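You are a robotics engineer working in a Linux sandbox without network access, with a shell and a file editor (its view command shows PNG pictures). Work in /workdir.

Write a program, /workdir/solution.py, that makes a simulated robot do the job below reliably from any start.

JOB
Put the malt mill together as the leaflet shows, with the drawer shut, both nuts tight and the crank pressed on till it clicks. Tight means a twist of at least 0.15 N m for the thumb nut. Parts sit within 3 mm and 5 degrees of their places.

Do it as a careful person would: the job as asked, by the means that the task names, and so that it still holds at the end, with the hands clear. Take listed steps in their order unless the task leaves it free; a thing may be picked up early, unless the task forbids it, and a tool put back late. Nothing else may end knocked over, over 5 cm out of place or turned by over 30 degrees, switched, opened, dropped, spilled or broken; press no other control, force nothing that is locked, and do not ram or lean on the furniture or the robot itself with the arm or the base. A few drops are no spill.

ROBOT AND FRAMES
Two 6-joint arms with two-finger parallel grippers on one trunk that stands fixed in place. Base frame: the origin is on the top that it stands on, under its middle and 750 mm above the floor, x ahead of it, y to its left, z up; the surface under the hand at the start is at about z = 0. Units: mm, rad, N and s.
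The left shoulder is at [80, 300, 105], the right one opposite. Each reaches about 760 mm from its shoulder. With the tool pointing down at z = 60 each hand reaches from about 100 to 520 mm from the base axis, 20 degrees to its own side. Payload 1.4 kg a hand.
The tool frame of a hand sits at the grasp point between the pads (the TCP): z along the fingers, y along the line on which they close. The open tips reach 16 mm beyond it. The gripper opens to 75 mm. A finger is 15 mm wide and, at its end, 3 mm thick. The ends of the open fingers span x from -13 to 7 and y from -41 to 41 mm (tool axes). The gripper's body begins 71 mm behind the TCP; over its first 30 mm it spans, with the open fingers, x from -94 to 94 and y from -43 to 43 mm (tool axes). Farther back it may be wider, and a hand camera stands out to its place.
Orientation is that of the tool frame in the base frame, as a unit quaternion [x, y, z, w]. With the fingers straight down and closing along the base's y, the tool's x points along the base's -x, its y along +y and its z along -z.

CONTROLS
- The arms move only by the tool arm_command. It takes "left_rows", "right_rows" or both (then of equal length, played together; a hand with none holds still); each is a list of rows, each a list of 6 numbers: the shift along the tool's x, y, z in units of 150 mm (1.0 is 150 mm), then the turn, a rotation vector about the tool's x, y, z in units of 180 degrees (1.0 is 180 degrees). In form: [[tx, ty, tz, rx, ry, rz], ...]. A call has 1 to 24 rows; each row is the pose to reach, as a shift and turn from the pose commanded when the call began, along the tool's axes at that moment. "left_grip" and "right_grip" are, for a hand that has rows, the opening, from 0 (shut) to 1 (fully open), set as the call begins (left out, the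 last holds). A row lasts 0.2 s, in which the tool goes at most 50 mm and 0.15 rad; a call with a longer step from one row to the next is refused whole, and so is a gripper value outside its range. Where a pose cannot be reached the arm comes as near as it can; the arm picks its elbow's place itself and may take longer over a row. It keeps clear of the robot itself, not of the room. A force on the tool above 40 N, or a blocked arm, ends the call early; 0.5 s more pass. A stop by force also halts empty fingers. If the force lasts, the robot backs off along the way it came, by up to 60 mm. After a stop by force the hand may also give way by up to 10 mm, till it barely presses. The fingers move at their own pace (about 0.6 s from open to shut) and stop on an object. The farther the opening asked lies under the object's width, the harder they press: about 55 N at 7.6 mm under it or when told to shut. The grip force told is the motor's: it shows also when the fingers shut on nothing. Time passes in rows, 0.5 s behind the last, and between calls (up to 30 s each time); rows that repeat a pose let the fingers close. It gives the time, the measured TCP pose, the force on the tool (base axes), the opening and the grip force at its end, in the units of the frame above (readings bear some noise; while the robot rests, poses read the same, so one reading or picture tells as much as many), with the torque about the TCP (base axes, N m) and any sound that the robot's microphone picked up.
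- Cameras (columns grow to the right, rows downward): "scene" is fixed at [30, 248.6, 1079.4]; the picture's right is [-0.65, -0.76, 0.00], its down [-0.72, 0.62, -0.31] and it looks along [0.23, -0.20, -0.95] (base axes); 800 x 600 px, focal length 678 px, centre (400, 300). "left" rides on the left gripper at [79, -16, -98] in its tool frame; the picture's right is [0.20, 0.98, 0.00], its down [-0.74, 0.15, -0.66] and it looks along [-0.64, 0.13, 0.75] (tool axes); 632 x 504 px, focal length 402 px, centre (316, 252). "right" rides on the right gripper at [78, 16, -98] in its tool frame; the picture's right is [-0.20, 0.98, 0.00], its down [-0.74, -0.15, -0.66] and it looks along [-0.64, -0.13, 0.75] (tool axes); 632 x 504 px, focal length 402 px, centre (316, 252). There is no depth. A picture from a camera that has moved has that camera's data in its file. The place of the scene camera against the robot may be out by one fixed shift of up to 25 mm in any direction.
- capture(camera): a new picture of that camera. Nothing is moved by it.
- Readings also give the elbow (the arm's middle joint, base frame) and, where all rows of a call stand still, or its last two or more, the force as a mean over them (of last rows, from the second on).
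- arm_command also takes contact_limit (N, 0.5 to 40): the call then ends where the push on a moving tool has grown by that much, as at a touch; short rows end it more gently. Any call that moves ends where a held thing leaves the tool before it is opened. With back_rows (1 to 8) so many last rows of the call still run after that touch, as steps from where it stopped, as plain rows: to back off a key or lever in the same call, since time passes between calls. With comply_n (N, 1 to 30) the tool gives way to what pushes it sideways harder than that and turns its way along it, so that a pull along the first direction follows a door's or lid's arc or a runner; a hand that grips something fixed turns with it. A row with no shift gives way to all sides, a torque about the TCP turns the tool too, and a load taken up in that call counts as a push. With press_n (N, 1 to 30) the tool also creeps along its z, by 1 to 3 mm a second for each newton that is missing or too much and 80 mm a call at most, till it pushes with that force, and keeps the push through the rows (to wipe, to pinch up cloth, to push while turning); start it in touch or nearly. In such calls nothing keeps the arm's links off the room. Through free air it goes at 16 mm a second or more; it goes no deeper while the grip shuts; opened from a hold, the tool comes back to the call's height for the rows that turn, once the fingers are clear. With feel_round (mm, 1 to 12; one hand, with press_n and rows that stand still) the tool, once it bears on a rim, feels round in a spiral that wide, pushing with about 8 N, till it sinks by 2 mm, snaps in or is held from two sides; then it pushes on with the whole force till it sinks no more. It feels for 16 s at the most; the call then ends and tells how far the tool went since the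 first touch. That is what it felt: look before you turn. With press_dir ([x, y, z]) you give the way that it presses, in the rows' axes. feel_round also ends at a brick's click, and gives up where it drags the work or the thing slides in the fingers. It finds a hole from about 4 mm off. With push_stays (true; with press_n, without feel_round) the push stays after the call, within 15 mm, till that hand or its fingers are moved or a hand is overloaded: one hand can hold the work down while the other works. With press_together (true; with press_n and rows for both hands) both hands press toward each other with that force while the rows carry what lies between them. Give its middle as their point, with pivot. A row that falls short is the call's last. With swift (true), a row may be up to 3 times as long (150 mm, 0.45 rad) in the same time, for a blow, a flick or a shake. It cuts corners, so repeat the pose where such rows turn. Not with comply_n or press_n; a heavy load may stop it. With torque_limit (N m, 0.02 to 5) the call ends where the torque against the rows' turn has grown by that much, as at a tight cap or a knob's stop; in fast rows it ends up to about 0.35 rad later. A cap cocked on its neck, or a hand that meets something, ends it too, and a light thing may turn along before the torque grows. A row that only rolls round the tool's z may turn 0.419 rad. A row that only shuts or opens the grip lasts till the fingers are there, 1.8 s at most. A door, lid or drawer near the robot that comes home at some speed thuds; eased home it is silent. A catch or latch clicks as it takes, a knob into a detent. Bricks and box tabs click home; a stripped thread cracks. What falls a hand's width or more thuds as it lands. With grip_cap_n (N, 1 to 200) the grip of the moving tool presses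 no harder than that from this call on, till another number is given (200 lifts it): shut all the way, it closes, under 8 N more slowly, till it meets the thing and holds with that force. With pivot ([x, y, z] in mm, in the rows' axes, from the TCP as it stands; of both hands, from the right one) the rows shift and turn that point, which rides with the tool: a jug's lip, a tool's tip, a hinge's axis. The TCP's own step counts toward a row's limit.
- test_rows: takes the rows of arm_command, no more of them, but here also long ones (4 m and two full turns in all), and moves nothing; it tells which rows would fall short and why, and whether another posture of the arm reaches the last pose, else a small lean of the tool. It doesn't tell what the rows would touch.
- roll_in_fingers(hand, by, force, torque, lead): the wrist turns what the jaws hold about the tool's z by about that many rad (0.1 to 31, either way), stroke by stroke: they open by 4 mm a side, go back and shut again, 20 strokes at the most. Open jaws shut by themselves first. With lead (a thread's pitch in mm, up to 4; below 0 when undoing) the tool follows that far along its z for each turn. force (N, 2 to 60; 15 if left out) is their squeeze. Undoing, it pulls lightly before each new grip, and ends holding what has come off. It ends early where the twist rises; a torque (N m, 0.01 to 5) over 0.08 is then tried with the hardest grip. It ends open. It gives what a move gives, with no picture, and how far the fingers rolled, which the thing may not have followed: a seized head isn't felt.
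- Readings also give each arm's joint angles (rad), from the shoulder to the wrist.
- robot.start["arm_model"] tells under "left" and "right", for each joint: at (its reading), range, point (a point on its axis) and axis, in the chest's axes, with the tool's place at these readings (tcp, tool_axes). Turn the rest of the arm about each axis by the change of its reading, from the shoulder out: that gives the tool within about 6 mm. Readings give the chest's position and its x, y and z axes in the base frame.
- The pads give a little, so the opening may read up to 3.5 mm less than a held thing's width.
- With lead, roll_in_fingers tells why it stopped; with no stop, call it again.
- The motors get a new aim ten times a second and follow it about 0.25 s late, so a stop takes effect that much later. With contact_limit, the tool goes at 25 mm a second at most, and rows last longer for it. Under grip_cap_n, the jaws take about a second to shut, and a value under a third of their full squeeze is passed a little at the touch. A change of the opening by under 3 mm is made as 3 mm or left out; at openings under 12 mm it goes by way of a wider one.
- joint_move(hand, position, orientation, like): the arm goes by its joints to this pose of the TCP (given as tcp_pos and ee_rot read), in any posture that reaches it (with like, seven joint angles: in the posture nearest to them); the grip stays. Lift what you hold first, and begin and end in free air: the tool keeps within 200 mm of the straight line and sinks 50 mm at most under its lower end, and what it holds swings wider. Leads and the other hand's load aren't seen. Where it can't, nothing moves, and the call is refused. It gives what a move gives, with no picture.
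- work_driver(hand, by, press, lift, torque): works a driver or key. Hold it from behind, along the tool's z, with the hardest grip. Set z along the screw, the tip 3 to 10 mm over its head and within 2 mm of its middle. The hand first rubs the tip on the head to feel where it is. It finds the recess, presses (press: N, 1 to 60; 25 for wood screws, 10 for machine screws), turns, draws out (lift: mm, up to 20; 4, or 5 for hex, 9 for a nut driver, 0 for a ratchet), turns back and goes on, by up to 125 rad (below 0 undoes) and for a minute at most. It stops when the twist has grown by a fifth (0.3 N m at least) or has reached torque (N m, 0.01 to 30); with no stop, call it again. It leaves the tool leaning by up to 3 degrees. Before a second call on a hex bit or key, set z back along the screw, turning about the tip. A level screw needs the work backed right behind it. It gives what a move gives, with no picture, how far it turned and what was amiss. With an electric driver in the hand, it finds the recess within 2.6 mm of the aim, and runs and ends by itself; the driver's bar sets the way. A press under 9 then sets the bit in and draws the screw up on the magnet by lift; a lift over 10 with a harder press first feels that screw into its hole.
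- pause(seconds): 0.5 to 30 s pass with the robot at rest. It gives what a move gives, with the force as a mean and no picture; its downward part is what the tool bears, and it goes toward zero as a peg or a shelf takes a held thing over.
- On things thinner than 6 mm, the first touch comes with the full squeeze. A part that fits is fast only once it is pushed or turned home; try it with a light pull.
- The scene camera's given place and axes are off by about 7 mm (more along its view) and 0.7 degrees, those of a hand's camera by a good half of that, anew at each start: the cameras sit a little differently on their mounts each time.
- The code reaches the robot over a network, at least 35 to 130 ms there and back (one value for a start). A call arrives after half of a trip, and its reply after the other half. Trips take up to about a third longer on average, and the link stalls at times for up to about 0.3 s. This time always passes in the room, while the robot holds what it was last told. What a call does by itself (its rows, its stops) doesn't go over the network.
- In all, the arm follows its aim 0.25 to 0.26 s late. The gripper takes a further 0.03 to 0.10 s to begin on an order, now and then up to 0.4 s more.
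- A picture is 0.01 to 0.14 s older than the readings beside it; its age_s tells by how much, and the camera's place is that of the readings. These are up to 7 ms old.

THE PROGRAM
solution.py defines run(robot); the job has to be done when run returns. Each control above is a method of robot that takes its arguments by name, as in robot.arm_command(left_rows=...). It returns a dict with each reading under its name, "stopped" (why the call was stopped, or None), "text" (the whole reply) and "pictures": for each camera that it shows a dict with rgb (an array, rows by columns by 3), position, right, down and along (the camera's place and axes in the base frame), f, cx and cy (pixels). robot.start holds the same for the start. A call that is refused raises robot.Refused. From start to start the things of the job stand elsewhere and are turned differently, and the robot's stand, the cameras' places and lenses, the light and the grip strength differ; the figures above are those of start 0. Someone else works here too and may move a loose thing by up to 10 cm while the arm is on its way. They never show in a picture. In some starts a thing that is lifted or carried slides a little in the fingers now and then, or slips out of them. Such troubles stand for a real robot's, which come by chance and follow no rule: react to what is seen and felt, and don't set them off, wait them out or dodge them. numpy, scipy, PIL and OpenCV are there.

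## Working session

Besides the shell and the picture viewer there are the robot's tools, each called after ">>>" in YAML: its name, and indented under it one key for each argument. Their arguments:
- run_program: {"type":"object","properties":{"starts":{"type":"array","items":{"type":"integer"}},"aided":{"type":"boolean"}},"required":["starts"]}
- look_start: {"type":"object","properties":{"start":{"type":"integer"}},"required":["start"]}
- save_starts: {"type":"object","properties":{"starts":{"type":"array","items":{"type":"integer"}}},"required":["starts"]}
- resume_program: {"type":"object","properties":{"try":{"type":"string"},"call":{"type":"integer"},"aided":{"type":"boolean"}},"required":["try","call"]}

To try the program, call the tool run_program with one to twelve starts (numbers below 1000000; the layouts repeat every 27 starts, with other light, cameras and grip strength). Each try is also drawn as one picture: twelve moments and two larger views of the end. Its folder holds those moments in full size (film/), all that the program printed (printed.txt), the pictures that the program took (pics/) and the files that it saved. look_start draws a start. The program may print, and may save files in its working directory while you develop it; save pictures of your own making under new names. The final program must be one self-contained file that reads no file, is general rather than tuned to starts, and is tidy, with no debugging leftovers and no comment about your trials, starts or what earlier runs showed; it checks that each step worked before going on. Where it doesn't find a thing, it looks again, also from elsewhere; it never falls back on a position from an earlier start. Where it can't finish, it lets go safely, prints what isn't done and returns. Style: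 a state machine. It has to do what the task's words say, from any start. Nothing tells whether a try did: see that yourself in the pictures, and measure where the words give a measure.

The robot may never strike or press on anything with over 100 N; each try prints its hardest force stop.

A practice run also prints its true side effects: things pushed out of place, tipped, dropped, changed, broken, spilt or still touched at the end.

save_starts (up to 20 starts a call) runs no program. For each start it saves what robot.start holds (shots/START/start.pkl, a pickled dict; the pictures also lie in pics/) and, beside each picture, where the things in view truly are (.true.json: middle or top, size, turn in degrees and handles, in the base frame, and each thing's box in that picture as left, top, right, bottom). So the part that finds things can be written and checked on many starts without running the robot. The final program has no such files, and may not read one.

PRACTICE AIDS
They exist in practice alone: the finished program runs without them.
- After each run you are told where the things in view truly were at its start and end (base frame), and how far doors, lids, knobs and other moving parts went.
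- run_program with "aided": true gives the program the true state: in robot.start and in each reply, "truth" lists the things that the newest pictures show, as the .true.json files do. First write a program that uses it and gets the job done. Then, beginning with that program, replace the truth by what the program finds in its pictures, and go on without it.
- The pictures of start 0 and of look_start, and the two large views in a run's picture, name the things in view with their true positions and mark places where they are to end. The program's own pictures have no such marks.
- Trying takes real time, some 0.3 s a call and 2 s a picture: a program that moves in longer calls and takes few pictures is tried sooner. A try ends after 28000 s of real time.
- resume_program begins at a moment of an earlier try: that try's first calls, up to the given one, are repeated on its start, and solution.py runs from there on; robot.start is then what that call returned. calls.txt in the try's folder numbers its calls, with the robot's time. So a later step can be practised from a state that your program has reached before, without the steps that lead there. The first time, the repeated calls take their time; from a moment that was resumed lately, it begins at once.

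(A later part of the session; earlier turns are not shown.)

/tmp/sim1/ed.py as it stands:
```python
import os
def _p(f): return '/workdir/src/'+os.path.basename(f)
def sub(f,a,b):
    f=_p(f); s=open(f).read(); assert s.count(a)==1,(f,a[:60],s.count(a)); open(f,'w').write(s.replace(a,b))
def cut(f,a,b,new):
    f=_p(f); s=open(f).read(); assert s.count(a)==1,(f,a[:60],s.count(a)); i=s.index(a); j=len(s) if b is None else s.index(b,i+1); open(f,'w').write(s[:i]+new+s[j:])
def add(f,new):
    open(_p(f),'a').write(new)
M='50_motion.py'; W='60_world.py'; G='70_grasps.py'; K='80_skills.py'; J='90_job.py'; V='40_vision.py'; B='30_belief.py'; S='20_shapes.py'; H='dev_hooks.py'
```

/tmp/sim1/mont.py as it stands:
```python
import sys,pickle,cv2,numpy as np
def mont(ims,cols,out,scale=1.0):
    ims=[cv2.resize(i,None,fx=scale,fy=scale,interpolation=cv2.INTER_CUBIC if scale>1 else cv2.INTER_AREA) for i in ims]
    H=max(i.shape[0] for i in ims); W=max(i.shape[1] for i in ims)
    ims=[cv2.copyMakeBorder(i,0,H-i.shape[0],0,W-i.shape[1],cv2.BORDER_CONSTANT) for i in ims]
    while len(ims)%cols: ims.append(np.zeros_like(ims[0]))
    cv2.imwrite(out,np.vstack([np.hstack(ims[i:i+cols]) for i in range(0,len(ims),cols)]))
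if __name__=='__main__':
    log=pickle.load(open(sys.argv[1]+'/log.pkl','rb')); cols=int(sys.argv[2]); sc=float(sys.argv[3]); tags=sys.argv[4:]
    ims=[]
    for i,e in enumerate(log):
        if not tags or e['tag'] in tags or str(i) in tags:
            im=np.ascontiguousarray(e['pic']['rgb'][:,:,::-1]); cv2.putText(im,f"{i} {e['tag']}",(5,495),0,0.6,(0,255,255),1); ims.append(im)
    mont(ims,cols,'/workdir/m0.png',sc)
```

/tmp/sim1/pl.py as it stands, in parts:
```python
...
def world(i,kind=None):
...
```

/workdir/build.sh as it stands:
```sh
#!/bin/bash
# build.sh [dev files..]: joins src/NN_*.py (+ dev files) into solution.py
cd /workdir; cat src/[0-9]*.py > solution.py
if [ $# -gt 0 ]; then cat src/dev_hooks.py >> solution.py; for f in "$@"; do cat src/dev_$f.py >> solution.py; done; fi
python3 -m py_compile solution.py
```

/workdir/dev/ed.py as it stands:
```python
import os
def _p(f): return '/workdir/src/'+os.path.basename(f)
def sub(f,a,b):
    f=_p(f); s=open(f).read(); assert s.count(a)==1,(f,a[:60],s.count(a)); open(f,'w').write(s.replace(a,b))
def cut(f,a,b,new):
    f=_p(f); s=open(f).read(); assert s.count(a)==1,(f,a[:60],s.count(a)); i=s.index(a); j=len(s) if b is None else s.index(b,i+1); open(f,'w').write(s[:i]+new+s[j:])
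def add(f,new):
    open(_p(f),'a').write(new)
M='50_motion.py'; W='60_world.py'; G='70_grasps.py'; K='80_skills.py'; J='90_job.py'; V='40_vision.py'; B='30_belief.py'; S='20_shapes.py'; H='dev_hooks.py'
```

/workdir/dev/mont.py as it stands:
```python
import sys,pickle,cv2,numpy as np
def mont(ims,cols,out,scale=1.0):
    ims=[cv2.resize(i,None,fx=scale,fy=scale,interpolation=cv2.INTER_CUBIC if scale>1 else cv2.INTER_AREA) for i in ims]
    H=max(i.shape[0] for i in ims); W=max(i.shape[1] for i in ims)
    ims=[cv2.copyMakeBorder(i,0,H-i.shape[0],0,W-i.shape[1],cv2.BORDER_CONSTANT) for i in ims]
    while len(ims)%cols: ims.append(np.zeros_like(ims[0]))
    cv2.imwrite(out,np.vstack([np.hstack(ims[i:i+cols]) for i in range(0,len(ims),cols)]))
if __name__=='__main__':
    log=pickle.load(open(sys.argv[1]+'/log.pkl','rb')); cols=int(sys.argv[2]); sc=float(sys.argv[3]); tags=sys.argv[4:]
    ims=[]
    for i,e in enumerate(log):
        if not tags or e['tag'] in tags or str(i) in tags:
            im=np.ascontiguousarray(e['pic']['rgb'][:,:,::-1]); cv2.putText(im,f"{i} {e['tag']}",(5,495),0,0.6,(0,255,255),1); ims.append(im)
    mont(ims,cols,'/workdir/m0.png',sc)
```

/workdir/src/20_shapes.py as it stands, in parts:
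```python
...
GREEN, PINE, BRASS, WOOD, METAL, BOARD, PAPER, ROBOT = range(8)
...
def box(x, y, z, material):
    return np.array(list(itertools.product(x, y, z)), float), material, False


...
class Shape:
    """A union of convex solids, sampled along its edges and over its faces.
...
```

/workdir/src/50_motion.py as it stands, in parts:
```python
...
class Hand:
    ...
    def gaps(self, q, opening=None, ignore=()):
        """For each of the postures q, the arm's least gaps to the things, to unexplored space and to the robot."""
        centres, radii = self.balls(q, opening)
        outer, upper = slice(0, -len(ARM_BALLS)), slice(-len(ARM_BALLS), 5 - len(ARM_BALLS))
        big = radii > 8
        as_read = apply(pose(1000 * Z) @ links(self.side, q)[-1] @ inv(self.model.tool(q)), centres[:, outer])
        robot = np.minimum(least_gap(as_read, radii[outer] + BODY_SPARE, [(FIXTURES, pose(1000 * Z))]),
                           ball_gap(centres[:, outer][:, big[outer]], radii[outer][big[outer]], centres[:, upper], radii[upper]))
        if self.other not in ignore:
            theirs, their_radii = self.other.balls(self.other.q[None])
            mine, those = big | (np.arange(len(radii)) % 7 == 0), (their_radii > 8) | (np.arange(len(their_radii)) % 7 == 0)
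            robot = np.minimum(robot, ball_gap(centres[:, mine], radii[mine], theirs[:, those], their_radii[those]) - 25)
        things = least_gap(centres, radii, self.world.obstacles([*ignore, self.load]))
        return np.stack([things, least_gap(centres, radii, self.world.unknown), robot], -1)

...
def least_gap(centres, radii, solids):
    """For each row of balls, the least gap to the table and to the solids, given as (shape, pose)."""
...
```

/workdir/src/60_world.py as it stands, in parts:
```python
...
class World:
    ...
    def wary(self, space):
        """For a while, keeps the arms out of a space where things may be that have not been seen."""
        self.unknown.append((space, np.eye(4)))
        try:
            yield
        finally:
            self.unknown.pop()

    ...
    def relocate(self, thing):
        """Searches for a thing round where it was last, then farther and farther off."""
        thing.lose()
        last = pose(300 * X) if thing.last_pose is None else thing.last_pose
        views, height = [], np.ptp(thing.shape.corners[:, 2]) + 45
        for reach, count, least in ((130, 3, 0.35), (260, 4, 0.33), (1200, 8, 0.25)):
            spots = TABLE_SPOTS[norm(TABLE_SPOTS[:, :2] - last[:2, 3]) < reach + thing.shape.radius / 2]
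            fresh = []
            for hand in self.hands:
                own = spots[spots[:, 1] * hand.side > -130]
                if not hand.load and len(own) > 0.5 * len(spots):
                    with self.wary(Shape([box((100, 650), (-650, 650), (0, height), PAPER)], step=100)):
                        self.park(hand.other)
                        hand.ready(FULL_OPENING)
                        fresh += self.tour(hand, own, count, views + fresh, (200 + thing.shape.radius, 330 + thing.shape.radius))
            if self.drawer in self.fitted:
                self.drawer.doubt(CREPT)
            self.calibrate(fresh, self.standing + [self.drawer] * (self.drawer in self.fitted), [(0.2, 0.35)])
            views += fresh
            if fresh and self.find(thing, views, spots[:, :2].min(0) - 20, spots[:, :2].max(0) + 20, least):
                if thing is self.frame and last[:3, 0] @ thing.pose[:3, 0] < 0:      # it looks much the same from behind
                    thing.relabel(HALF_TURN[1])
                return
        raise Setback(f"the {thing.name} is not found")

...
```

```bash
cd /workdir; cat src/70_grasps.py; cat src/dev_hooks.py; cat dev/t_130.py dev/cs.py
```

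```text
# --------------------------------------------------------------------------------------- grasps

class Pinch:
    """One way to take a shape: at any of the points, closing along any of the axes on `width` mm.

    The fingers open by `spare` mm a side to come and by 2 mm a side to go.
    """

    def __init__(self, shape, points, axes, width, cost=0.0, spare=8, depths=(3, 8)):
        self.shape, self.points, self.axes, self.depths = shape, points, axes, depths
        self.width, self.cost = width, cost
        self.wide, self.loose, self.shut = width + 2 * spare, max(width + 4, 12), width - 2

    def tools(self):
        """The tool's poses in the shape's axes at which only the pads touch it."""
        tools = []
        for point, axis, sign in itertools.product(self.points, self.axes, (1, -1)):
            first = unit(np.cross(axis, Y if abs(axis[2]) > 0.9 else Z))
            turned = from_axes(np.cross(sign * axis, first), sign * axis, first, point) @ about(Y, np.arange(0, 360, 7.5) * DEG)
            tools += [turned @ back(depth) for depth in self.depths]
        tools = np.concatenate(tools)
        for opening, distance, need in ((self.width + 1.5, 0, 0.2), (self.loose, 12, 1), (self.wide, 0, 2), (self.wide, 25, 2)):
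            for side in SIDES.values():
                balls = hand_balls(side, round(opening))
                centres = apply(tools @ back(distance), balls[:, :3])
                tools = tools[least_gap(centres + 1000 * Z, balls[:, 3], [(self.shape, pose(1000 * Z))]) > need]
        return tools


class Poke:
    """One way to push a shape: with the tips of the shut fingers on the point, along `way`."""
    wide = loose = shut = 0
    STAND_OFF = 6

    def __init__(self, shape, point, way):
        fingers = SIGHTS[SIGHTS @ way > 0.2]
        first = unit(np.cross(fingers, (1, 2, 3)))
        tools = (from_axes(first, np.cross(fingers, first), fingers, point)[:, None] @ about(Z, np.arange(12) * PI / 6)).reshape(-1, 4, 4)
        tips = apply(tools, hand_balls(1, 0)[:12, :3]) - point - 16 * tools[:, None, :3, 2]
        first_tip = tips[np.arange(len(tips)), (tips @ way).argmax(1)]
        tools = pose(-0.5 * first_tip - (0.5 * first_tip @ way + self.STAND_OFF)[:, None] * way) @ tools @ back(16)
        balls = hand_balls(1, 0)
        room = least_gap(apply(tools, balls[:, :3]) + 1000 * Z, balls[:, 3], [(shape, pose(1000 * Z))])
        self.way, self.tools = way, tools[room > self.STAND_OFF - 0.5]
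        self.cost = 2 * (1 - self.tools[:, :3, 2] @ way)


POKES = {DRAWER: [Poke(DRAWER, np.array([0, -81.3, 27.1]), Y)], FRAME: [Poke(FRAME, np.array([-64, -12, 104]), X)]}
PINCHES = {
    FRAME: [Pinch(FRAME, [(x, y, 68) for x in range(-24, 25, 6) for y in (-45.5, 45.5)], [Y], 30, 0.5, spare=6, depths=[7]),
            Pinch(FRAME, [(x, y, 90) for x in (-53.2, 53.2) for y in (-12, 0, 12)], [X], 21.7, spare=7, depths=[8])],
    DRAWER: [Pinch(DRAWER, [(x, -54.2, 44) for x in (-15, 0, 15)], [Y], 7.9, depths=[3]),
             Pinch(DRAWER, [(x, y, 41) for x in (-67.7, 67.7) for y in (-35, -20)], [X], 4.8, 0.3, depths=[3]),
             Pinch(DRAWER, [(x, -54.2, 44) for x in (-50, -35, 35, 50)], [Y], 7.9, 0.8, depths=[3]),
             Pinch(DRAWER, [(x, y, 41) for x in (-67.7, 67.7) for y in (0, 20, 35)], [X], 4.8, 0.8, depths=[3]),
             Pinch(DRAWER, [(x, 51.9, 41) for x in (-45, -20, 0, 20, 45)], [Y], 4.8, 0.8, depths=[3])],
    **{shape: [Pinch(shape, [(x, 0, 0)], apply(about(X, np.arange(-2, 3) * PI / 12), Y), 31.8, abs(x) / 30, spare=6, depths=(7, 11))
               for x in (-14, 0, 14)]
       for shape in (SHORT_ROLLER, DRIVE_ROLLER)},
    CAP: [Pinch(CAP, [(0, y, 6) for y in (-12, 12)], [X], 22, depths=(8, 11, 13)),
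          Pinch(CAP, [(0, y, 6) for y in (-30, 30)], [X], 22, 0.5, depths=(8, 11, 13)),
          Pinch(CAP, [(0, y, 6) for y in (-34, 34)], [Z], 12.1, 1.0, spare=6, depths=(6, 10)),
          Pinch(CAP, [(0, 0, -11)], [Y], 43, 1.0, spare=6, depths=(9, 12))],
    NUT: [Pinch(NUT, [(0, 0, 2.4)], apply(about(Z, np.arange(12) * PI / 12), X), 21, depths=(8, 11)),
          Pinch(NUT, [(0, 0, -0.5)], apply(about(Z, np.arange(12) * PI / 12), X), 21, 1.0, depths=[12.5]),
          Pinch(NUT, [(0, 0, 0)], [Z], 15, 0.5, spare=6, depths=[11])],
    CRANK: [Pinch(CRANK, [(16.3, 0, -24)], [X], 6.6, spare=5, depths=(7, 10)),
            Pinch(CRANK, [(16.3, 0, -40)], [X], 6.6, 0.5, spare=5, depths=(7, 10)),
            Pinch(CRANK, [(42, 0, -73.2)], [Z], 22, 1.5),
            Pinch(CRANK, [(10, 0, 0)], [Y], 22, 3.0, depths=[11])],
    HOPPER: [Pinch(HOPPER, [(x, y, 134) for x in (-58.3, 58.3) for y in (-15, 0, 15)], [X], 3.3, depths=[7]),
             Pinch(HOPPER, [(x, y, 134) for x in (-15, 0, 15) for y in (-58.3, 58.3)], [Y], 3.3, depths=[7]),
             Pinch(HOPPER, [(0, y, 10) for y in (-38.4, 38.4)], [Y], 3.3, 2.0, depths=[7])],
    LID: [Pinch(LID, [(0, 0, 25.3)], apply(about(Z, np.arange(12) * PI / 12), X), 22.8, depths=(5, 9)),
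          Pinch(LID, apply(QUARTER_TURNS, np.array([50, 0, 0.9])), [Z], 14.2, 2.0, spare=6, depths=[8])],
}


class Seat:
    """Where a thing is to go: any of the `poses` on `base` (None for the table), at their costs.

    It comes in straight from the shift `way`, and may be let go short of home by any of `shorts` mm.
    `detours` are further poses, in its own axes at home, through which the hand must be able to take it;
    `lean` is the most that the tool may lean there.
    """

    def __init__(self, base, poses, way, shorts=(0,), costs=0, detours=(), lean=PI):
        self.base, self.poses, self.shorts, self.lean = base, np.reshape(poses, (-1, 4, 4)), np.array(shorts, float), lean
        self.length, self.out = norm(np.array(way, float)), unit(np.array(way, float))
        self.costs, self.detours = np.broadcast_to(costs, len(self.poses)), np.reshape(detours, (-1, 4, 4))

    @property
    def way_in(self):
        return -(self.base.pose[:3, :3] @ self.out if self.base else self.out)

    def along(self, homes, distances):
        """The thing's poses on the table when it is that far from home."""
        poses = pose(np.multiply.outer(distances, self.out)) @ homes
        return self.base.pose @ poses if self.base else poses

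    def thinned(self):
        """The same with only some of the cheapest poses."""
        rows = np.argsort(self.costs)[:120:3]
        return Seat(self.base, self.poses[rows], self.length * self.out, self.shorts, self.costs[rows])


Move = collections.namedtuple("Move", "cost hand pinch grasp home short")
NO_MOVE = Move(np.inf, *[None] * 5)
APPROACH, LIFT, RETREAT = 50, 35, 30
REGRASP_COST, NO_WAY = 3, 50


def cheapest(moves):
    return min(moves, key=lambda move: move.cost, default=NO_MOVE)


def strain(hand, tools):
    """A cost for each row of tool poses, from their lean and the joints' room, and the postures."""
    q = hand.model.solve(tools)
    room = joint_room(q).min(-1)
    lean = np.arccos(np.clip(-tools[..., 0, 2, 2], -1, 1))
    reach = np.maximum(norm(tools[..., 0, :2, 3] - LINK_ENDS[0, :2] * (1, hand.side)) - 350, 0)
    return np.where(room > JOINT_SPARE, 0.6 * lean ** 2 + reach / 300 + 0.06 / np.maximum(room, JOINT_SPARE), np.inf), q


def crowding(hand, q, opening, ignore, need):
    """A cost for each row of postures, from how near the hand comes to other things."""
    room = hand.clearance(q.reshape(-1, 6), opening, [*ignore, hand.other]).reshape(q.shape[:-1]).min(-1)
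    return np.where(room > need, 2 / np.clip(room, 0.8, 8), np.inf)


def approach_path(tools):
    return np.stack([tools, tools @ back(15), tools @ back(APPROACH), pose(LIFT * Z) @ tools], -3)


def pick_costs(hand, thing, pinch, tools, need=1.2):
    """What it costs to take the thing with the tool at each of these poses."""
    costs, q = strain(hand, approach_path(tools))
    for postures, opening in ((q[:, :3], pinch.wide), (q[:, :1], pinch.shut)):
        rows = np.isfinite(costs)
        if rows.any():
            costs[rows] += crowding(hand, postures[rows], opening, [thing], need) / 2
    return costs


def placings(hand, thing, pinch, grasps, costs, seat, slack=0.0, need=0.8):
    """For each grasp, which costs `costs` to begin with, the cheapest Move that ends at the seat.

    Moves that would cost `slack` more than the best one are passed over.
    """
    homes, shorts = (a.ravel() for a in np.meshgrid(np.arange(len(seat.poses)), seat.shorts))
    distances = shorts[:, None] + np.outer(seat.length - shorts, [0, 0.25, 0.6, 1])
    path = np.concatenate([seat.along(seat.poses[homes, None], distances), seat.along(seat.poses[homes, None], 0) @ seat.detours], 1)
    fixed = seat.costs[homes] + 4 * (shorts - shorts.min()) / seat.length
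    if seat.base:
        points = apply(path, thing.shape.skin[::3]).reshape(len(path), -1, 3)
        fixed[least_gap(points, np.zeros(points.shape[1]), hand.world.obstacles([thing, *hand.world.mill])) < 0] = np.inf
    tools = path @ grasps[:, None, None]
    more, q = strain(hand, np.concatenate([tools, tools[:, :, :1] @ back(RETREAT)], 2))
    least = np.where(-tools[:, :, 0, 2, 2] >= np.cos(seat.lean), costs[:, None] + more + fixed, np.inf)
    order = np.argsort(least, axis=None)[:min(np.isfinite(least).sum(), 2400)]
    total = np.full(least.shape, np.inf)
    for k in range(0, len(order), 80):
        g, t = np.unravel_index(order[k:k + 80], least.shape)
        if least[g[0], t[0]] + 0.5 > total.min() + slack:
            break
        total[g, t] = least[g, t] + (crowding(hand, q[g, t], pinch.loose, [thing], need) + crowding(hand, q[g, t, :1], pinch.shut, [thing], need)) / 2
    return [Move(row[t], hand, pinch, grasp, seat.poses[homes[t]], shorts[t]) for row, t, grasp in zip(total, total.argmin(1), grasps)]


def plan(hands, thing, seat, ways=PINCHES):
    """The cheapest way to take the thing to the seat in one grasp; its cost is inf if there is none."""
    best = NO_MOVE
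    for pinch, hand in itertools.product(ways[thing.shape], hands):
        costs = pick_costs(hand, thing, pinch, thing.pose @ pinch.tools) + pinch.cost
        rows = costs < best.cost - 0.5
        if rows.any():
            best = cheapest([best, *placings(hand, thing, pinch, pinch.tools[rows], costs[rows], seat)])
    return best


def plan_held(hand, seat):
    """The cheapest way to the seat for what the hand holds."""
    return placings(hand, hand.load, hand.pinch, inv(hand.load.local)[None], np.zeros(1), seat, need=-0.7)[0]


def stopovers(hands, thing, rests, seat):
    """A seat of poses at which to put the thing down, each costed by the rest of the way from there, in however many more grasps.

    `rests` has a row of poses for each side that the thing can lie on.
    """
    # A nut may be let go tipped, which lets the hand turn it farther over; it then drops flat.
    tips = np.array([0, -1, 1] if thing.shape is NUT else [0])
    square = np.abs(rests[:, :, 2, :3]).max(-1) > 0.99
    rests = rests @ about(Y, 21 * DEG * tips[:, None, None] * square)
    lowest = apply(rests, thing.shape.corners)[..., 2].min(-1)
    rests[..., 2, 3] += lowest[0] - lowest
    solids, taking, placing = hands[0].world.obstacles([thing]), [], []
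    for pinch, hand in itertools.product(PINCHES[thing.shape], hands):
        balls = roomy_balls(hand.side, pinch.wide)
        some = balls[(balls[:, 3] > 8) | (np.arange(len(balls)) % 5 == 0)]
        tools = pinch.tools if thing.shape is not NUT else pinch.tools[np.abs(pinch.tools[:, 1:3, 1]).max(1) > 0.999]
        costs = np.full((*rests.shape[:3], len(tools)), np.inf)
        for k in np.ndindex(rests.shape[:2]):
            room = least_gap(apply(pose(-lowest[0, k[1], 0] * Z) @ rests[k][0] @ tools, balls[:, :3]), balls[:, 3], [])
            poses = rests[k][:, None] @ tools[room > 1.5]
            cost = strain(hand, approach_path(poses))[0] + 2 / np.minimum(room[room > 1.5], 8)
            rows = np.isfinite(cost)
            cost[rows] += np.where(least_gap(apply(poses[rows], some[:, :3]), some[:, 3], solids) > 1.5, 0, np.inf)
            costs[k][:, room > 1.5] = cost
        rows = np.isfinite(costs).any((0, 1, 2))
        if rows.any():
            taking.append(costs[..., rows].reshape(len(tips), -1, rows.sum()) + pinch.cost)
            placing += [move.cost for move in placings(hand, thing, pinch, tools[rows], np.zeros(rows.sum()), seat, slack=2)]
    taking = np.concatenate(taking, 2) + 0.7 * (rests[0, :, :, 2, 2] < 0.99).reshape(-1, 1)
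    onward = (taking[0] + placing).min(1)
    for _ in range(3):
        onward = np.minimum(onward, (taking[0] + (taking + onward[:, None]).min((0, 1))).min(1) + REGRASP_COST)
    return Seat(None, rests, 25 * Z, costs=np.add.outer(0.5 * np.abs(tips), np.minimum(onward, NO_WAY) + REGRASP_COST).ravel())


Handover = collections.namedtuple("Handover", "cost giving taking place")
NO_HANDOVER = Handover(np.inf, NO_MOVE, NO_MOVE, None)
MEETING_LOW, MEETING_HIGH = (200, -120, 200), (420, 120, 380)
HANDS_APART = 30


def handover(thing, holds, seat):
    """The cheapest way to pass the thing in mid-air from one of the `holds`, Moves of one hand, to the other hand and so to the seat."""
    def few(moves):
        moves = sorted((move for move in moves if np.isfinite(move.cost)), key=lambda move: move.cost)
        return moves[:40] + moves[40:240:5]

    def hands_at(moves):
        balls = np.array([hand_balls(move.hand.side, round(move.pinch.wide)) for move in moves])
        balls = balls[:, (balls[0, :, 3] > 0) | (np.arange(balls.shape[1]) % 3 == 0)]
        return apply(np.array([move.grasp for move in moves]), balls[..., :3]), balls[0, :, 3]

    holds, best = few(holds), NO_HANDOVER
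    takes = holds and few(move for pinch in PINCHES[thing.shape]
                          for move in placings(holds[0].hand.other, thing, pinch, pinch.tools, np.full(len(pinch.tools), pinch.cost), seat, 3))
    if not takes:
        return best
    (centres, radii), theirs = hands_at(holds), hands_at(takes)
    apart = np.array([ball_gap(own[None], radii, *theirs) for own in centres])
    costs = np.add.outer([move.cost for move in holds], [move.cost for move in takes]) + REGRASP_COST
    costs += np.where(apart > HANDS_APART, 10 / np.maximum(apart - HANDS_APART + 5, 5), np.inf)
    places = pose(RANDOM.uniform(MEETING_LOW, MEETING_HIGH, (3000, 3)), Rotation.from_quat(RANDOM.normal(size=(3000, 4))).as_rotvec())
    for k in np.argsort(costs, axis=None)[:20]:
        pair = holds[k // len(takes)], takes[k % len(takes)]
        if costs.flat[k] + 0.5 > best.cost:
            break
        postures = [move.hand.model.solve(places[:, None] @ move.grasp @ back(np.array([0, APPROACH]))) for move in pair]
        room = np.minimum(*(joint_room(q).min(1) for q in postures))
        rows = np.argsort(-room)[:min((room > 0.1).sum(), 20)]
        if len(rows):
            free = np.minimum(*(move.hand.clearance(q[rows, 0], move.pinch.wide, [thing, move.hand.other]) for move, q in zip(pair, postures)))
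            arms = [move.hand.balls(q[rows, 0], move.pinch.wide) for move, q in zip(pair, postures)]
            more = np.where((free > 2 * FREE) & (ball_gap(*arms[0], *arms[1]) > HANDS_APART - 6), 0.1 / room[rows], np.inf)
            best = cheapest([best, Handover(costs.flat[k] + more.min(), *pair, places[rows[more.argmin()]])])
    return best


def plan_handover(hand, thing, seat):
    """The Move with which this hand best picks the thing up for the other to take it on, costed to the seat."""
    best = handover(thing, [Move(cost + pinch.cost, hand, pinch, grasp, None, 0) for pinch in PINCHES[thing.shape]
                            for cost, grasp in zip(pick_costs(hand, thing, pinch, thing.pose @ pinch.tools), pinch.tools)], seat)
    return best.giving._replace(cost=best.cost)


# ======================================================================= development only
import os, pickle, sys, time, glob
np.set_printoptions(precision=1, suppress=True, linewidth=190)
class Spy:
    """Counts calls, keeps truth and a light log."""
    def __init__(s, robot):
        s.robot, s.start, s.Refused, s.calls, s.log, s.last, s.now = robot, robot.start, robot.Refused, 0, [], robot.start, []
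        s.note(robot.start)
    def note(s, r):
        if r.get('truth'): s.now = r['truth']
    def __getattr__(s, name):
        if name.startswith('__') or name in ('robot', 'now'): raise AttributeError(name)
        def call(**kw):
            r = getattr(s.robot, name)(**kw); s.calls += 1; s.note(r)
            if name not in ('test_rows', 'capture'):
                s.last = r
                extra = {a: b for a, b in r.items() if a not in s.start and not any(w in a for w in ('joints allow', 'mean force', 'stops so far', 'stopped in', 'truth'))}
                if r['stopped'] or extra: print('  !', s.calls, str(r['stopped'])[:150], str(extra)[:260])
            return r
        return call
def dev_names(w):
    return {**{id(t): ('thing', i) for i, t in enumerate(w.things)}, **{id(h.model): ('model', i) for i, h in enumerate(w.hands)}}
class DevPickler(pickle.Pickler):
    def persistent_id(s, o):
        if isinstance(o, Spy): return 'spy'
        if isinstance(o, type) and globals().get(o.__name__) is o and o.__module__ == World.__module__: return 'class:' + o.__name__
        if isinstance(o, Shape): return 'shape:' + next((k for k, v in globals().items() if v is o), '')
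        if isinstance(o, Pinch): return next('pinch:%d:%d' % (i, j) for i, l in enumerate(PINCHES.values()) for j, p in enumerate(l) if p is o)
        if isinstance(o, (View, Fit, Poke)): return 'none'
def dev_load(path, spy):
    for n in ('feed_nut', 'press_crank', 'start_nut'):
        if not hasattr(Job, n): setattr(Job, n, lambda s: 0)
    class U(pickle.Unpickler):
        def persistent_load(s, k):
            a = k.split(':')
            if a[0] == 'pinch': return list(PINCHES.values())[int(a[1])][int(a[2])]
            return spy if k == 'spy' else None if k == 'none' else globals().get(a[1])
    calls, w = U(open(path, 'rb')).load(); spy.calls = calls
    w.views = []; w.sounds = ''; w.unknown = [(BACKGROUND, np.eye(4))]
    for t in w.things + [h.camera for h in w.hands]: t.__dict__.setdefault('last_pose', None); t.__dict__.setdefault('confirmed', False)
    for h in w.hands: h.model.__dict__.setdefault('burden', 0)
    for h in w.hands: h.__dict__.pop('lag', 0)
    return w
def checkpoint(w, label):
    r = w.robot.pause(seconds=0.5); [h.take_readings(r) for h in w.hands]
    DevPickler(open('ck_%d_%.2f.pkl' % (w.robot.calls, r['t']), 'wb')).dump((w.robot.calls, w))
    print('== CK', label, 'call', w.robot.calls, 't %.0f real %.0f' % (r['t'], time.time() - T0))
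def dev_world(robot, kind):
    spy = Spy(robot)
    if robot.start['t'] < 1: return kind(spy), False
    found = []
    for f in glob.glob('/workdir/runs/*/ck_*.pkl'):
        if abs(float(f.split('_')[-1][:-4]) - robot.start['t']) < 1.5:
            w = dev_load(f, spy); found.append((sum(norm(h.told_pose[:3, 3] - robot.start[h.name + '_tcp_pos']) for h in w.hands), -os.path.getmtime(f), f))
    f = min(found)[2]; w = dev_load(f, spy); [h.take_readings(robot.start) for h in w.hands]; print('resumed', f, round(min(found)[0], 1)); return w, True
T0 = time.time(); VERBOSE = False
def dev_draw(view, solids, name, scale=2):
    im = cv2.resize(np.ascontiguousarray(view.rgb[:, :, ::-1]), None, fx=scale, fy=scale, interpolation=cv2.INTER_CUBIC)
    for k, (sh, T) in enumerate(solids):
        I = sh.seen_edges(apply(inv(T), view.camera[:3, 3])); I = I[view.unhidden(apply(T, sh.edges[I]), view.blockers(solids[:k] + solids[k + 1:] + view.intruders))]
        for p in (view.lens.pixels(apply(inv(view.camera) @ T, sh.edges[I])) + .5) * scale: cv2.circle(im, (int(p[0]), int(p[1])), 1, (0, 0, 255), -1)
    cv2.imwrite(name, im)
def dev_trace(view, thing, fit):
    w = view.hand.world
    if not w.explored: return
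    if not fit.good or fit.quality < .4 or norm(fit.off[:3]) > 2.5 or norm(fit.off[3:]) > 1.5 * DEG: print('    see', w.robot.calls, view.hand.name[0], thing.name, 'q %.2f a %d slack %.1f' % (fit.quality, fit.amount, fit.slack), fit.off * np.repeat([1, 57.3], 3), '' if fit.good else 'BAD')
    dev_draw(view, w.solids(), 'v%03d.jpg' % w.robot.calls)
    pickle.dump(dict(rgb=view.rgb, camera=view.camera, tool=view.tool, f=view.lens.f, opening=view.opening, things={t.name: t.pose for t in w.things if t.known}), open('v%03d.pkl' % w.robot.calls, 'wb'))
TRACE = dev_trace
def tr(r, n): return [(t['centre'], t['yaw'], t['tilt']) for t in r.now if n in t['name']]
def err(t, home): return log(inv(home) @ t.local) * np.repeat([1, 57.3], 3)
def lean(T): return round(np.degrees(np.arccos(np.clip(-T[2, 2], -1, 1))))
def dev_state(w):
    sys.stdout = LOG
    if w.state.__name__ in CK and not isinstance(w.robot.robot, FAKES): checkpoint(w, w.state.__name__ + ' ' + w.task.label)
CK = ('fetch', 'stand_frame', 'feed', 'fasten'); FAKES = ()
def run(robot):
    w, resumed = dev_world(robot, Job)
    if resumed: dev_renew(w)
    w.run()
def dev_renew(w):
    """New task table for an old checkpoint."""
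    old, k, state, move, stood = w.tasks, w.tasks.index(w.task), w.state.__name__, w.move, w.stood_for and w.tasks.index(w.stood_for)
    w.tasks = w.list_tasks(); w.task = w.tasks[k]; w.stood_for = None if stood is None else w.tasks[stood]
    for a, b in zip(old, w.tasks): b.part, b.done, b.parts, b.fed, b.fast = a.part, a.done, a.parts, a.fed, getattr(a, 'fast', a.done)
    w.mirages = [m for m in w.mirages if np.ndim(m[1]) == 2]; w.misses = 0; w.state = getattr(w, state); w.sounds = ''; w.fitted = [t.part for t in w.tasks if t.done]
def dev_truth(w, thing):
    if not DEEP: return ''
    w.robot.capture(camera='scene'); t = [t for t in w.robot.now if 'frame' in t['name']][0]
    return 'true %s %s %s est %s %.1f' % (t['centre'], t['yaw'], t['tilt'], thing.pose[:2, 3], log(thing.pose)[5] / DEG)
DEEP = False
def dev_found(w, thing, fits):
    thing.merits = [round(float(f.merit), 2) for f in fits[:3]]
    if not DEEP is None: print('   find', thing.name, thing.merits, *([apply(fits[0].pose, thing.shape.middle).round(), fits[0].pose[2, :3], round(fits[0].amount)] if fits else []))
def dev_travel(hand, goal):
    far, turn = gap(hand.pose, hand.model.tool(goal))
    if far > 10 or turn > 2.5 * DEG: print('    travel off', hand.world.robot.calls, hand.name, '%.0f mm %.1f' % (far, turn / DEG), (hand.model.q - goal) / DEG, goal / DEG)
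class Log:
    def __init__(s): s.f, s.out = None, sys.stdout
    def write(s, t):
        s.f = s.f or open('log.txt', 'a'); s.f.write(t); s.f.flush()
        if t.startswith(('the ', 'a ', 'The', 'Not', 'Traceback')): s.out.write(t[:110] + '\n')
    def flush(s): pass
LOG = Log()
from cs import *
w,V=case('058_start130',966,0,2000)
for v in V[-5:]: print(v.n,v.hand.name,(v.q/DEG).round(),v.hand.model.tool(v.q)[:3,3].round())
for h in w.hands: print(h.name,h.q/DEG)
h=w.hands[1]; v=[v for v in V if v.hand is h][-1]; h.q=v.q; h.model.set_joints(h.q); h.opening=75
o=w.hands[0]; o.q=PARKED; o.model.set_joints(o.q); w.crank.lose()
print('room',h.room(np.array([h.q,PARKED])))
with w.wary(S.Shape([S.box((100, 650), (-650, 650), (0, 67), S.PAPER)], step=100)):
    print('room',h.room(np.array([h.q,PARKED])))
    try: print(np.round(np.array(h.route(PARKED))/DEG))
    except Exception as e: print(e)
# cases for the search benchmark: a calibrated world from a checkpoint plus pictures of the run
from ck import *
from mont import mont
def case(run,call,first,last):
    w=ck(run,call); w.robot=R0(None); w.robot.calls=0; V=[]
    for t in w.things+[h.camera for h in w.hands]: t.__dict__.setdefault('last_pose',None)
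    for f in sorted(glob.glob('/workdir/runs/%s/pics/*.png'%run),key=lambda f:int(os.path.basename(f).split('_')[0])):
        b=os.path.basename(f); n=int(b.split('_')[0])
        if 'scene' in b or not first<=n<=last: continue
        h=w.hands['right' in b]; p=pic(f); V.append(S.View(h,p['rgb'],S.joints_for(h.side,S.told_camera(p)@inv(h.told_mount)),75)); V[-1].n=n
    return w,V
def show(V,p,half=30,cols=8,most=32):
    ims=[]
    for v in V:
        l=apply(inv(v.camera),np.array(p,float)); u=v.lens.pixels(l)
        if l[2]>30 and 0<u[0]<632 and 0<u[1]<504:
            h=half*v.lens.f/l[2]; im=cv2.warpAffine(np.ascontiguousarray(v.rgb[:,:,::-1]),np.array([[80/h,0,80-u[0]*80/h],[0,80/h,80-u[1]*80/h]]),(160,160),flags=cv2.INTER_CUBIC)
            cv2.putText(im,str(v.n),(3,15),0,.5,(0,255,255),1); ims.append(im)
    print(len(ims),'of',len(V)); mont(ims[:most],cols,'/workdir/m0.png',1)
if __name__=='__main__':
    w,V=case('049_start12',595,1,54); print(w.nuts[0].pose[:3,3]); show(V,(146,-230,9))
    cv2.imwrite('/workdir/m1.png',cv2.imread('/workdir/m0.png'))
    w,V=case('049_start12',595,425,594); show(V,(146,-230,9),most=16); cv2.imwrite('/workdir/m0.png',np.vstack([cv2.imread('/workdir/m1.png'),cv2.imread('/workdir/m0.png')]))
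```

```bash
cd /workdir; grep -n -A6 "^ARM_BALLS" src/20_shapes.py; grep -n "ups" src/20_shapes.py | head -20; grep -n -B1 -A8 "^CRANK\b" src/20_shapes.py; grep -n "^FIXTURES" -A4 src/20_shapes.py; ls runs | tail -8
```

```text
261:ARM_BALLS = ([(1, (0, 0, z), 42) for z in (60, 110, 160, 210, 264)] + [(2, (-60, 0, z), 38) for z in (45, 95, 145, 195, 245)]
262-             + [(3, (x, 0, 70), 36) for x in (-35, 0, 35)])
35:    ups: the directions in it that may point up when it lies loose, the usual one first.
38:    def __init__(self, solids, holes=(), spin=None, twins=(np.eye(4),), ups=(Z,), step=2.0):
39:        self.spin, self.twins, self.ups, self.step = spin, np.array(twins), unit(np.array(ups, float)), step
181:            holes=[(12.1 * Z, Z, 3.5), (0 * Z, -Z, 3.5)], twins=HALF_TURN, ups=(Z, X, -Z))
183:            holes=[(7.5 * Z, Z, 2.9), (-7.5 * Z, -Z, 2.9)], spin=Z, ups=(Z, X, -Z, (4.8, 0, 3.8)))
186:              ups=(Y, -Y, (0.98, 0, 0.18)))
198:    twins=HALF_TURN, ups=(Z, (0.99, 0, 0.153), (0, 0.99, 0.16), -Z), step=3)
201:            twins=QUARTER_TURNS, ups=(Z, (0.41, 0, -0.91)), step=3)
183-            holes=[(7.5 * Z, Z, 2.9), (-7.5 * Z, -Z, 2.9)], spin=Z, ups=(Z, X, -Z, (4.8, 0, 3.8)))
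184:CRANK = Shape([rod("x", [(0, 11), (20, 11)], GREEN), box((13, 19.6), (-6.4, 6.4), (-80.7, 0), GREEN),
185-               rod("x", [(19.6, 6.9), (26.5, 11), (71.1, 11), (78, 6.9)], PINE, (0, -73.2))], holes=[(0 * X, -X, 5)],
186-              ups=(Y, -Y, (0.98, 0, 0.18)))
187-DRAWER = Shape([box((-70.1, 70.1), (-50.3, 54.3), (0, 4.1), PINE), box((-70.1, 70.1), (49.5, 54.3), (0, 51.1), PINE),
188-                box((-74.5, 74.5), (-58.2, -50.3), (0, 54.3), PINE),
189-                rod("y", [(-72.1, 4.9), (-58.2, 4.9)], BRASS, (0, 27.1), 12), rod("y", [(-81.3, 9.8), (-72.1, 9.8)], BRASS, (0, 27.1))]
190-               + mirrored([box((65.3, 70.1), (-50.3, 54.3), (0, 51.1), PINE)], X))
191-HOPPER_LEVELS = [(40.9, 40.1, 40.7), (40.9, 40.1, 77), (60, 60, 125), (60, 60, 143)]
192-HOPPER = Shape(
214:FIXTURES = Shape([rod("z", [(0, 55), (900, 55)], ROBOT)]
215-                 + mirrored([rod("z", [(0, 45), (130, 45)], ROBOT, (60, 300)), box((20, 100), (195, 405), (0, 22), ROBOT)], Y),
216-                 step=50)
217-
218-# A finger's sections in the tool's axes: z, back x, front x, inner and outer y beyond half the opening.
055_start93
056_start105
057_start23
058_start114
058_start116
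058_start120
058_start130
058_start131
```

```bash
cd /workdir; grep -n "drawer" runs/058_start114/log.txt | head -40 | cut -c1-200; grep -n "left [0-9]" runs/058_start114/log.txt | head -12 | cut -c1-200
```

```text
2:   find drawer [0.49, 0.3, 0.29] [204. 152.  34.] [0. 0. 1.] 837
15:== CK stand_frame the drawer call 64 t 149 real 239
27:== CK stand_frame the drawer call 89 t 187 real 282
28:== CK fetch the drawer call 90 t 188 real 284
29:   fetch drawer 2.0 right [ 16.1 -54.2  46.8] lean 22 55.0
32:    see 108 r drawer q 0.49 a 207 slack 7.9 [ 1.4 -0.2 -3.2 -0.3 -1.8 -0.1] 
34:== CK feed the drawer call 117 t 227 real 333
38:    see 129 l drawer q 0.57 a 124 slack 3.0 [ 1.7  2.5  0.4  2.5  0.4 -1.1] 
39:== CK fasten the drawer call 130 t 249 real 366
42:    see 159 l drawer q 0.00 a 0 slack 4.7 [-0.  0.  0.  0.  0.  0.] BAD
54:    see 187 l drawer q 0.00 a 0 slack 5.0 [0. 0. 0. 0. 0. 0.] BAD
175:    see 811 l drawer q 0.00 a 0 slack 4.5 [0. 0. 0. 0. 0. 0.] BAD
176:    see 812 r drawer q 0.50 a 169 slack 4.3 [ 0.7 -3.5  0.5 -0.1  0.   0.5] 
180:== CK fasten the drawer call 836 t 1373 real 1892
182:    see 857 l drawer q 0.00 a 0 slack 4.3 [0. 0. 0. 0. 0. 0.] BAD
35:      left 46.1 [-1.9 -0.  -0.8 -5.1  1.4  0.7] F [-9. -6. 15.]
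36:      left 15.3 [-3.1 -0.   0.7 -0.9  0.8  0.6] F [-2. -3.  3.]
37:      left 4.2 [-2.7 -0.   0.5 -0.7  0.8  0.4] F [-3. -4.  4.]
60:      left 0.1 off [ 0.4 -0.3 -0. ] 0.1 lag [ 0.9  0.6 -0.3] F [-0. -0. -4.]
80:      left 0.4 off [ 0.4  0.  -0. ] 0.3 lag [-0.5 -1.  -0.6] F [3. 2. 2.]
89:      left 2.5 off [-0.4 -1.2  0. ] 0.6 lag [ 0.9  2.1 -5.4] F [-0. -1. 15.]
96:      left 1.9 off [-0.2 -0.2  0. ] 0.4 lag [ 0.6 -0.1 -3.4] F [ 1. -0.  9.]
116:      left 1.4 off [-0.1  0.6  0. ] 0.2 lag [-0.4 -0.4 -3.5] F [1. 1. 9.]
136:      left 0.3 off [ 0.6  0.7 -0.1] 0.5 lag [-3.  -0.4 -0.1] F [3. 1. 0.]
153:      left 0.3 off [-0.4 -0.5  0. ] 0.3 lag [ 2.7 -1.  -2.9] F [ 0. -1.  5.]
167:      left 3.2 off [ 0.1 -1.7  0. ] 1.1 lag [-0.7  2.  -5. ] F [-2.  2. -2.]
```

```bash
cd /workdir; cat dev/sim.py | cut -c1-240; cat dev/t_nw.py | head -30 | cut -c1-240; cat dev/ck.py | cut -c1-200
```

```text
from pl import *
import solution as S, traceback
S.TRACE=None if '-q' in sys.argv else (lambda *a:0); S.VERBOSE=False; S.dev_state=lambda w:None
class Sim(Job):
    def survey(s): pass
    def relocate(s,t):
        if not t.known: t.put(pose((300,-200,8+7.5)),spread(.3,.003))
    def look(s,hand,*things,afar=False):
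        for t in things: s.belief.P[t.at]=0; s.belief.P[:,t.at]=0
        s.belief.P*=0; return list(things)
    def twist(s,h,ax,a,p=1.3): Job.twist(s,h,ax,a,p); s.nut=1; return h.load is None
    def screw(s,n,h): s.want=None; m,_=s.best_stroke(n,s.frame.pose@h); s.want=(m.hand,21); Job.screw(s,n,h); n.local=h; s.want=None
    def insert(s,*a):
        if s.task.part is s.crank: print('   crank roll %.1f'%np.degrees(log(a[0].home)[3]))
        Job.insert(s,*a); s.sounds="snap"
    def hear(s,r):
        for h in s.hands:
            for want in (getattr(s,"want",None),getattr(s,"held",None) if h.load else None):
                if r[h.name+"_gripper_width"]==0 and want and want[0] is h: h.opening=want[1]
        return Job.hear(s,r)
    def pick(s,move,thing):
        s.held=s.__dict__.get("want") if move.hand.other.load else None; s.want=None; move.hand.grip(move.pinch.wide); s.want=(move.hand,move.pinch.width); Job.pick(s,move,thing)
    def start_nut(s,m,seat): s.guide(m.hand,seat.along(m.home,m.short)@inv(m.hand.load.local),-Z); Job.twist(s,m.hand,s.frame.pose@m.home,SWEEP,.8)
    def shut_drawer(s,*a): s.want=None; return Job.shut_drawer(s,*a)
    def guide(s,hand,goal,way,*a,**k):
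        hand.line(goal if k.get('give')!=2.5 and 'most' not in k else pose(-4*way)@goal); return 0
    
_route=Hand.route; _any=Hand.any_way
def route(h,goal):
    t0=time.time(); way=_route(h,goal)
    if h.load:
        q=np.vstack([np.linspace(a,b,12) for a,b in itertools.pairwise([h.q,*way])]); T=h.model.tool(q)@h.load.local; z=apply(T,h.load.shape.corners)[...,2].min(1)
        print('    carry',h.load.name,len(way),'z %.0f %.0f %.0f'%(z[0],z.max(),z[-1]),'len %.0f/%.0f'%(norm(np.diff(T[:,:3,3],axis=0)).sum(),norm((T[0]-T[-1])[:3,3])),'%.1fs'%(time.time()-t0))
    return way
def anyw(h,*a): print('    RRT',h.load and h.load.name); return _any(h,*a)
Hand.route=route; Hand.any_way=anyw
if __name__=='__main__':
  S.FRAME_FRICTION=0
  for i in eval(sys.argv[1]):
    print('== layout',i); w=world(i,Sim); t0=time.time()
    for h in w.hands: w.robot.T[h.name]=links(h.side,PARKED)[-1]; w.robot.r[h.name+'_joint angles']=np.insert(PARKED,2,0); w.robot.r[h.name+'_tcp_pos']=w.robot.T[h.name][:3,3]; w.robot.r[h.name+'_contact_force']=w.robot.r[h.name+'_ft_torque
    for h in w.hands: h.take_readings(w.robot.r); h.aim=h.q
    try: w.run()
    except Exception: print(traceback.format_exc()[-900:])
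    print('   %.0f s'%(time.time()-t0),flush=True)
import sys
sys.argv=['x','[]']
from sim import *
import sim
class Stop(BaseException): pass
def anyw(h,goal,free):
    print('RRT',h.name,'start',(h.q/DEG).round(),'goal',(goal/DEG).round(),'room',h.room(np.array([h.q,goal])).round(1).tolist())
    q=np.linspace(h.q,goal,12); print(h.room(q).round().T); ch=links(h.side,q); print('wrist',(inv(ch[0])@ch[4])[:,0,3].round(), 'tcp',h.model.tool(np.array([h.q,goal]))[:,:3,3].round().tolist())
    raise Stop
Hand.any_way=anyw; S.FRAME_FRICTION=0; S.TRACE=None
def start(i):
    w=world(i,Sim)
    for h in w.hands: w.robot.T[h.name]=links(h.side,PARKED)[-1]; w.robot.r[h.name+'_joint angles']=np.insert(PARKED,2,0); w.robot.r[h.name+'_tcp_pos']=w.robot.T[h.name][:3,3]; w.robot.r[h.name+'_contact_force']=w.robot.r[h.name+'_ft_torque
    for h in w.hands: h.take_readings(w.robot.r); h.aim=h.q
    return w
if __name__=='__main__':
  for i in (9,10):
    w=start(i)
    try: w.run()
    except Stop: pass
  w=start(23); w.frame.put(pose((337,91,0),(0,0,-83*DEG)),0); th=w.drawer
  for t in w.things:
    if t.known: print('  ',t.name,t.middle.round(),np.degrees(log(t.pose)[5]).round())
  for h in w.hands:
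    for p in PINCHES[DRAWER]:
        tools=th.pose@p.tools
        c,q=S.strain(h,S.approach_path(tools)); r=np.isfinite(c); pc=S.pick_costs(h,th,p,tools)
        m=S.placings(h,th,p,p.tools,np.zeros(len(p.tools)),w.tasks[0].seat,99); mc=np.array([x.cost for x in m])
        print(h.name,p.width,len(tools),'reach',r.sum(),'free',np.isfinite(pc).sum(),'place',np.isfinite(mc).sum(),'both',np.isfinite(mc+pc).sum())
from rd import *
np.set_printoptions(precision=1,suppress=True,linewidth=170)
Job.start_nut=lambda s:0
def ck(run,call):
    f=glob.glob('/workdir/runs/%s/ck_%d_*.pkl'%(run,call))[0]
    class R: start={}; Refused=RuntimeError
    import types
    m=types.ModuleType('__main__')
    class U(pickle.Unpickler):
        def persistent_load(s,k):
            a=k.split(':')
            if a[0]=='pinch': return list(PINCHES.values())[int(a[1])][int(a[2])]
            return None if k in('spy','none') else getattr(S,a[1],None)
    w=U(open(f,"rb")).load()[1]
    for h in w.hands: h.model.__dict__.setdefault("burden",0)
    w.unknown=[(S.BACKGROUND,np.eye(4))]
    return w
```

```bash
cd /workdir/dev; cat > e118.py <<'EOF'
from ed import *
sub(M,"""        return np.stack([things, least_gap(centres, radii, self.world.unknown), robot], -1)""",
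"""        roving = np.delete(np.arange(len(radii)), [upper.start, upper.start + 1])      # the others stay by the shoulder
        return np.stack([things, least_gap(centres[:, roving], radii[roving], self.world.unknown), robot], -1)""")
sub(W,"""        views, height = [], np.ptp(thing.shape.corners[:, 2]) + 45
""","""        views, height = [], np.ptp(thing.shape.corners @ thing.shape.ups.T, axis=0).max() + 25
""")
sub(W,"""                    with self.wary(Shape([box((100, 650), (-650, 650), (0, height), PAPER)], step=100)):
""","""                    with self.wary(Shape([box((100, 650), (-650, 650), (0, height), PAPER)], step=100)), contextlib.suppress(NoWay):
""")
EOF
python3 e118.py; cd ..; ./build.sh 0; cd dev; export OMP_NUM_THREADS=1 OPENBLAS_NUM_THREADS=1; cat pl.py | cut -c1-220; python3 - <<'EOF'
from cs import *
for n in ('DRAWER','SHORT_ROLLER','DRIVE_ROLLER','CAP','NUT','CRANK','HOPPER','LID','FRAME'):
    s=getattr(S,n); print(n,np.ptp(s.corners@s.ups.T,axis=0).round())
EOF
```

```text
from lay import *
from fake import Fake
from solution import *
import solution
def world(i,kind=None):
    w=(kind or Worker)(Fake(i)); w.explored=True
    for t in layout(i):
        th=[u for u in w.things if u.shape is SH[t['name']] and not u.known]
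        if not th: continue
        T=tpose(t)
        if th[0].shape in (CAP,NUT) and t['tilt']>60:
            T=pose(t['centre'])@about(Z,t['yaw']*DEG)@about(Y,-t['tilt']*DEG)@pose(-th[0].shape.middle)
        th[0].put(T,spread(.3,.003))
    for h in w.hands: h.model.set_joints(np.array([-0.25,-0.45,1.45,1.25,PI/2,0]))
    return w
def seats(w):
    f=w.frame; spins=about(X,np.arange(-2,3)*PI/12); home=pose((0,-9.7,8.3)); A=np.arange(-12,12)*PI/12
    return [(w.drawer,Seat(f,home,(0,-122,0),[45,55,65,75],detours=inv(home)@drawer_at_mouth(4,-6,4,1)),pose((0,-9.7,7.4))),
     (w.rollers[0],Seat(f,pose((0,-SLOT_Y,AXLE_Z))@spins,(0,0,46),[0,6,11,15,18,21]),pose((0,-SLOT_Y,AXLE_Z))),
     (w.rollers[1],Seat(f,pose((0,SLOT_Y,AXLE_Z))@HALF_TURN[:,None]@spins,(0,0,46),[0,6,11,15,18,21]),pose((0,SLOT_Y,AXLE_Z))),
     *[(c,Seat(f,pose((x,0,CHEEK_TOP))@HALF_TURN,(0,0,26),[0,3,6]),pose((x,0,CHEEK_TOP))) for c,x in zip(w.caps,(-STUD_X,STUD_X))],
     *[(c,Seat(f,pose((x,0,152.2))@about(Z,A),(0,0,19),[8],detours=about(Z,[-SWEEP,SWEEP])),pose((x,0,152.2))) for c,x in zip(w.nuts,(-STUD_X,STUD_X))],
     (w.crank,Seat(f,pose((92.3,-SLOT_Y,AXLE_Z))@about(X,A),(20,0,0),[4],abs(A)),pose((92.3,-SLOT_Y,AXLE_Z))),
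     (w.hopper,Seat(f,pose((0,0,LEDGE_Z))@HALF_TURN,(0,0,82),[0,5]),pose((0,0,LEDGE_Z))),
     (w.lid,Seat(f,pose((0,0,229.1))@QUARTER_TURNS,(0,0,15)),pose((0,0,229.1)))]
ln=lambda T:np.degrees(np.arccos(np.clip(-T[2,2],-1,1)))
def pokes(w):
    f=w.frame; out=''
    for t,seat in ((w.drawer,Seat(f,pose((0,-9.7,7.4)),(0,-55,0))),(w.crank,Seat(f,pose((92.3,-SLOT_Y,AXLE_Z)),(6,0,0)))):
        m=plan(w.hands,t,seat.along(seat.poses[0],seat.length),seat,POKES); out+=' %s%4.1f'%(m.hand.name[0],m.cost) if m.hand else ' -----'
    return out
if __name__=='__main__':
  i=int(sys.argv[1]); print('             ',*['%-5s'%n for n in 'draw drive short cap- cap+ nut- nut+ crank hopp lid pdraw pcran'.split()])
  for x,y in eval(sys.argv[2]):
   for yaw in eval(sys.argv[3]):
    w=world(i); t0=time.time()
    w.frame.put(pose((x,y,0),(0,0,yaw*DEG)),0); out=''
    for t,seat,end in seats(w):
        if t.known:
            m=plan(w.hands,t,t.pose,seat)
            out+=' %s%4.1f'%(m.hand.name[0],m.cost) if m.hand and m.cost<99 else ' -----'
            if t is w.crank and m.hand: ca=' (%d)'%np.degrees(log(m.home)[3])
            elif t is w.crank: ca=''
        t.put(end,0,w.frame)
        if t is w.crank: pk=pokes(w)
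    print('%3d %4d %4d'%(x,y,yaw),out+pk+ca,'%.0fs'%(time.time()-t0),flush=True)
DRAWER [54.]
SHORT_ROLLER [32.]
DRIVE_ROLLER [32.]
CAP [32. 22. 32.]
NUT [15. 21. 15. 23.]
CRANK [22. 22. 67.]
HOPPER [143. 122. 122. 143.]
LID [38. 62.]
FRAME [154.]
```

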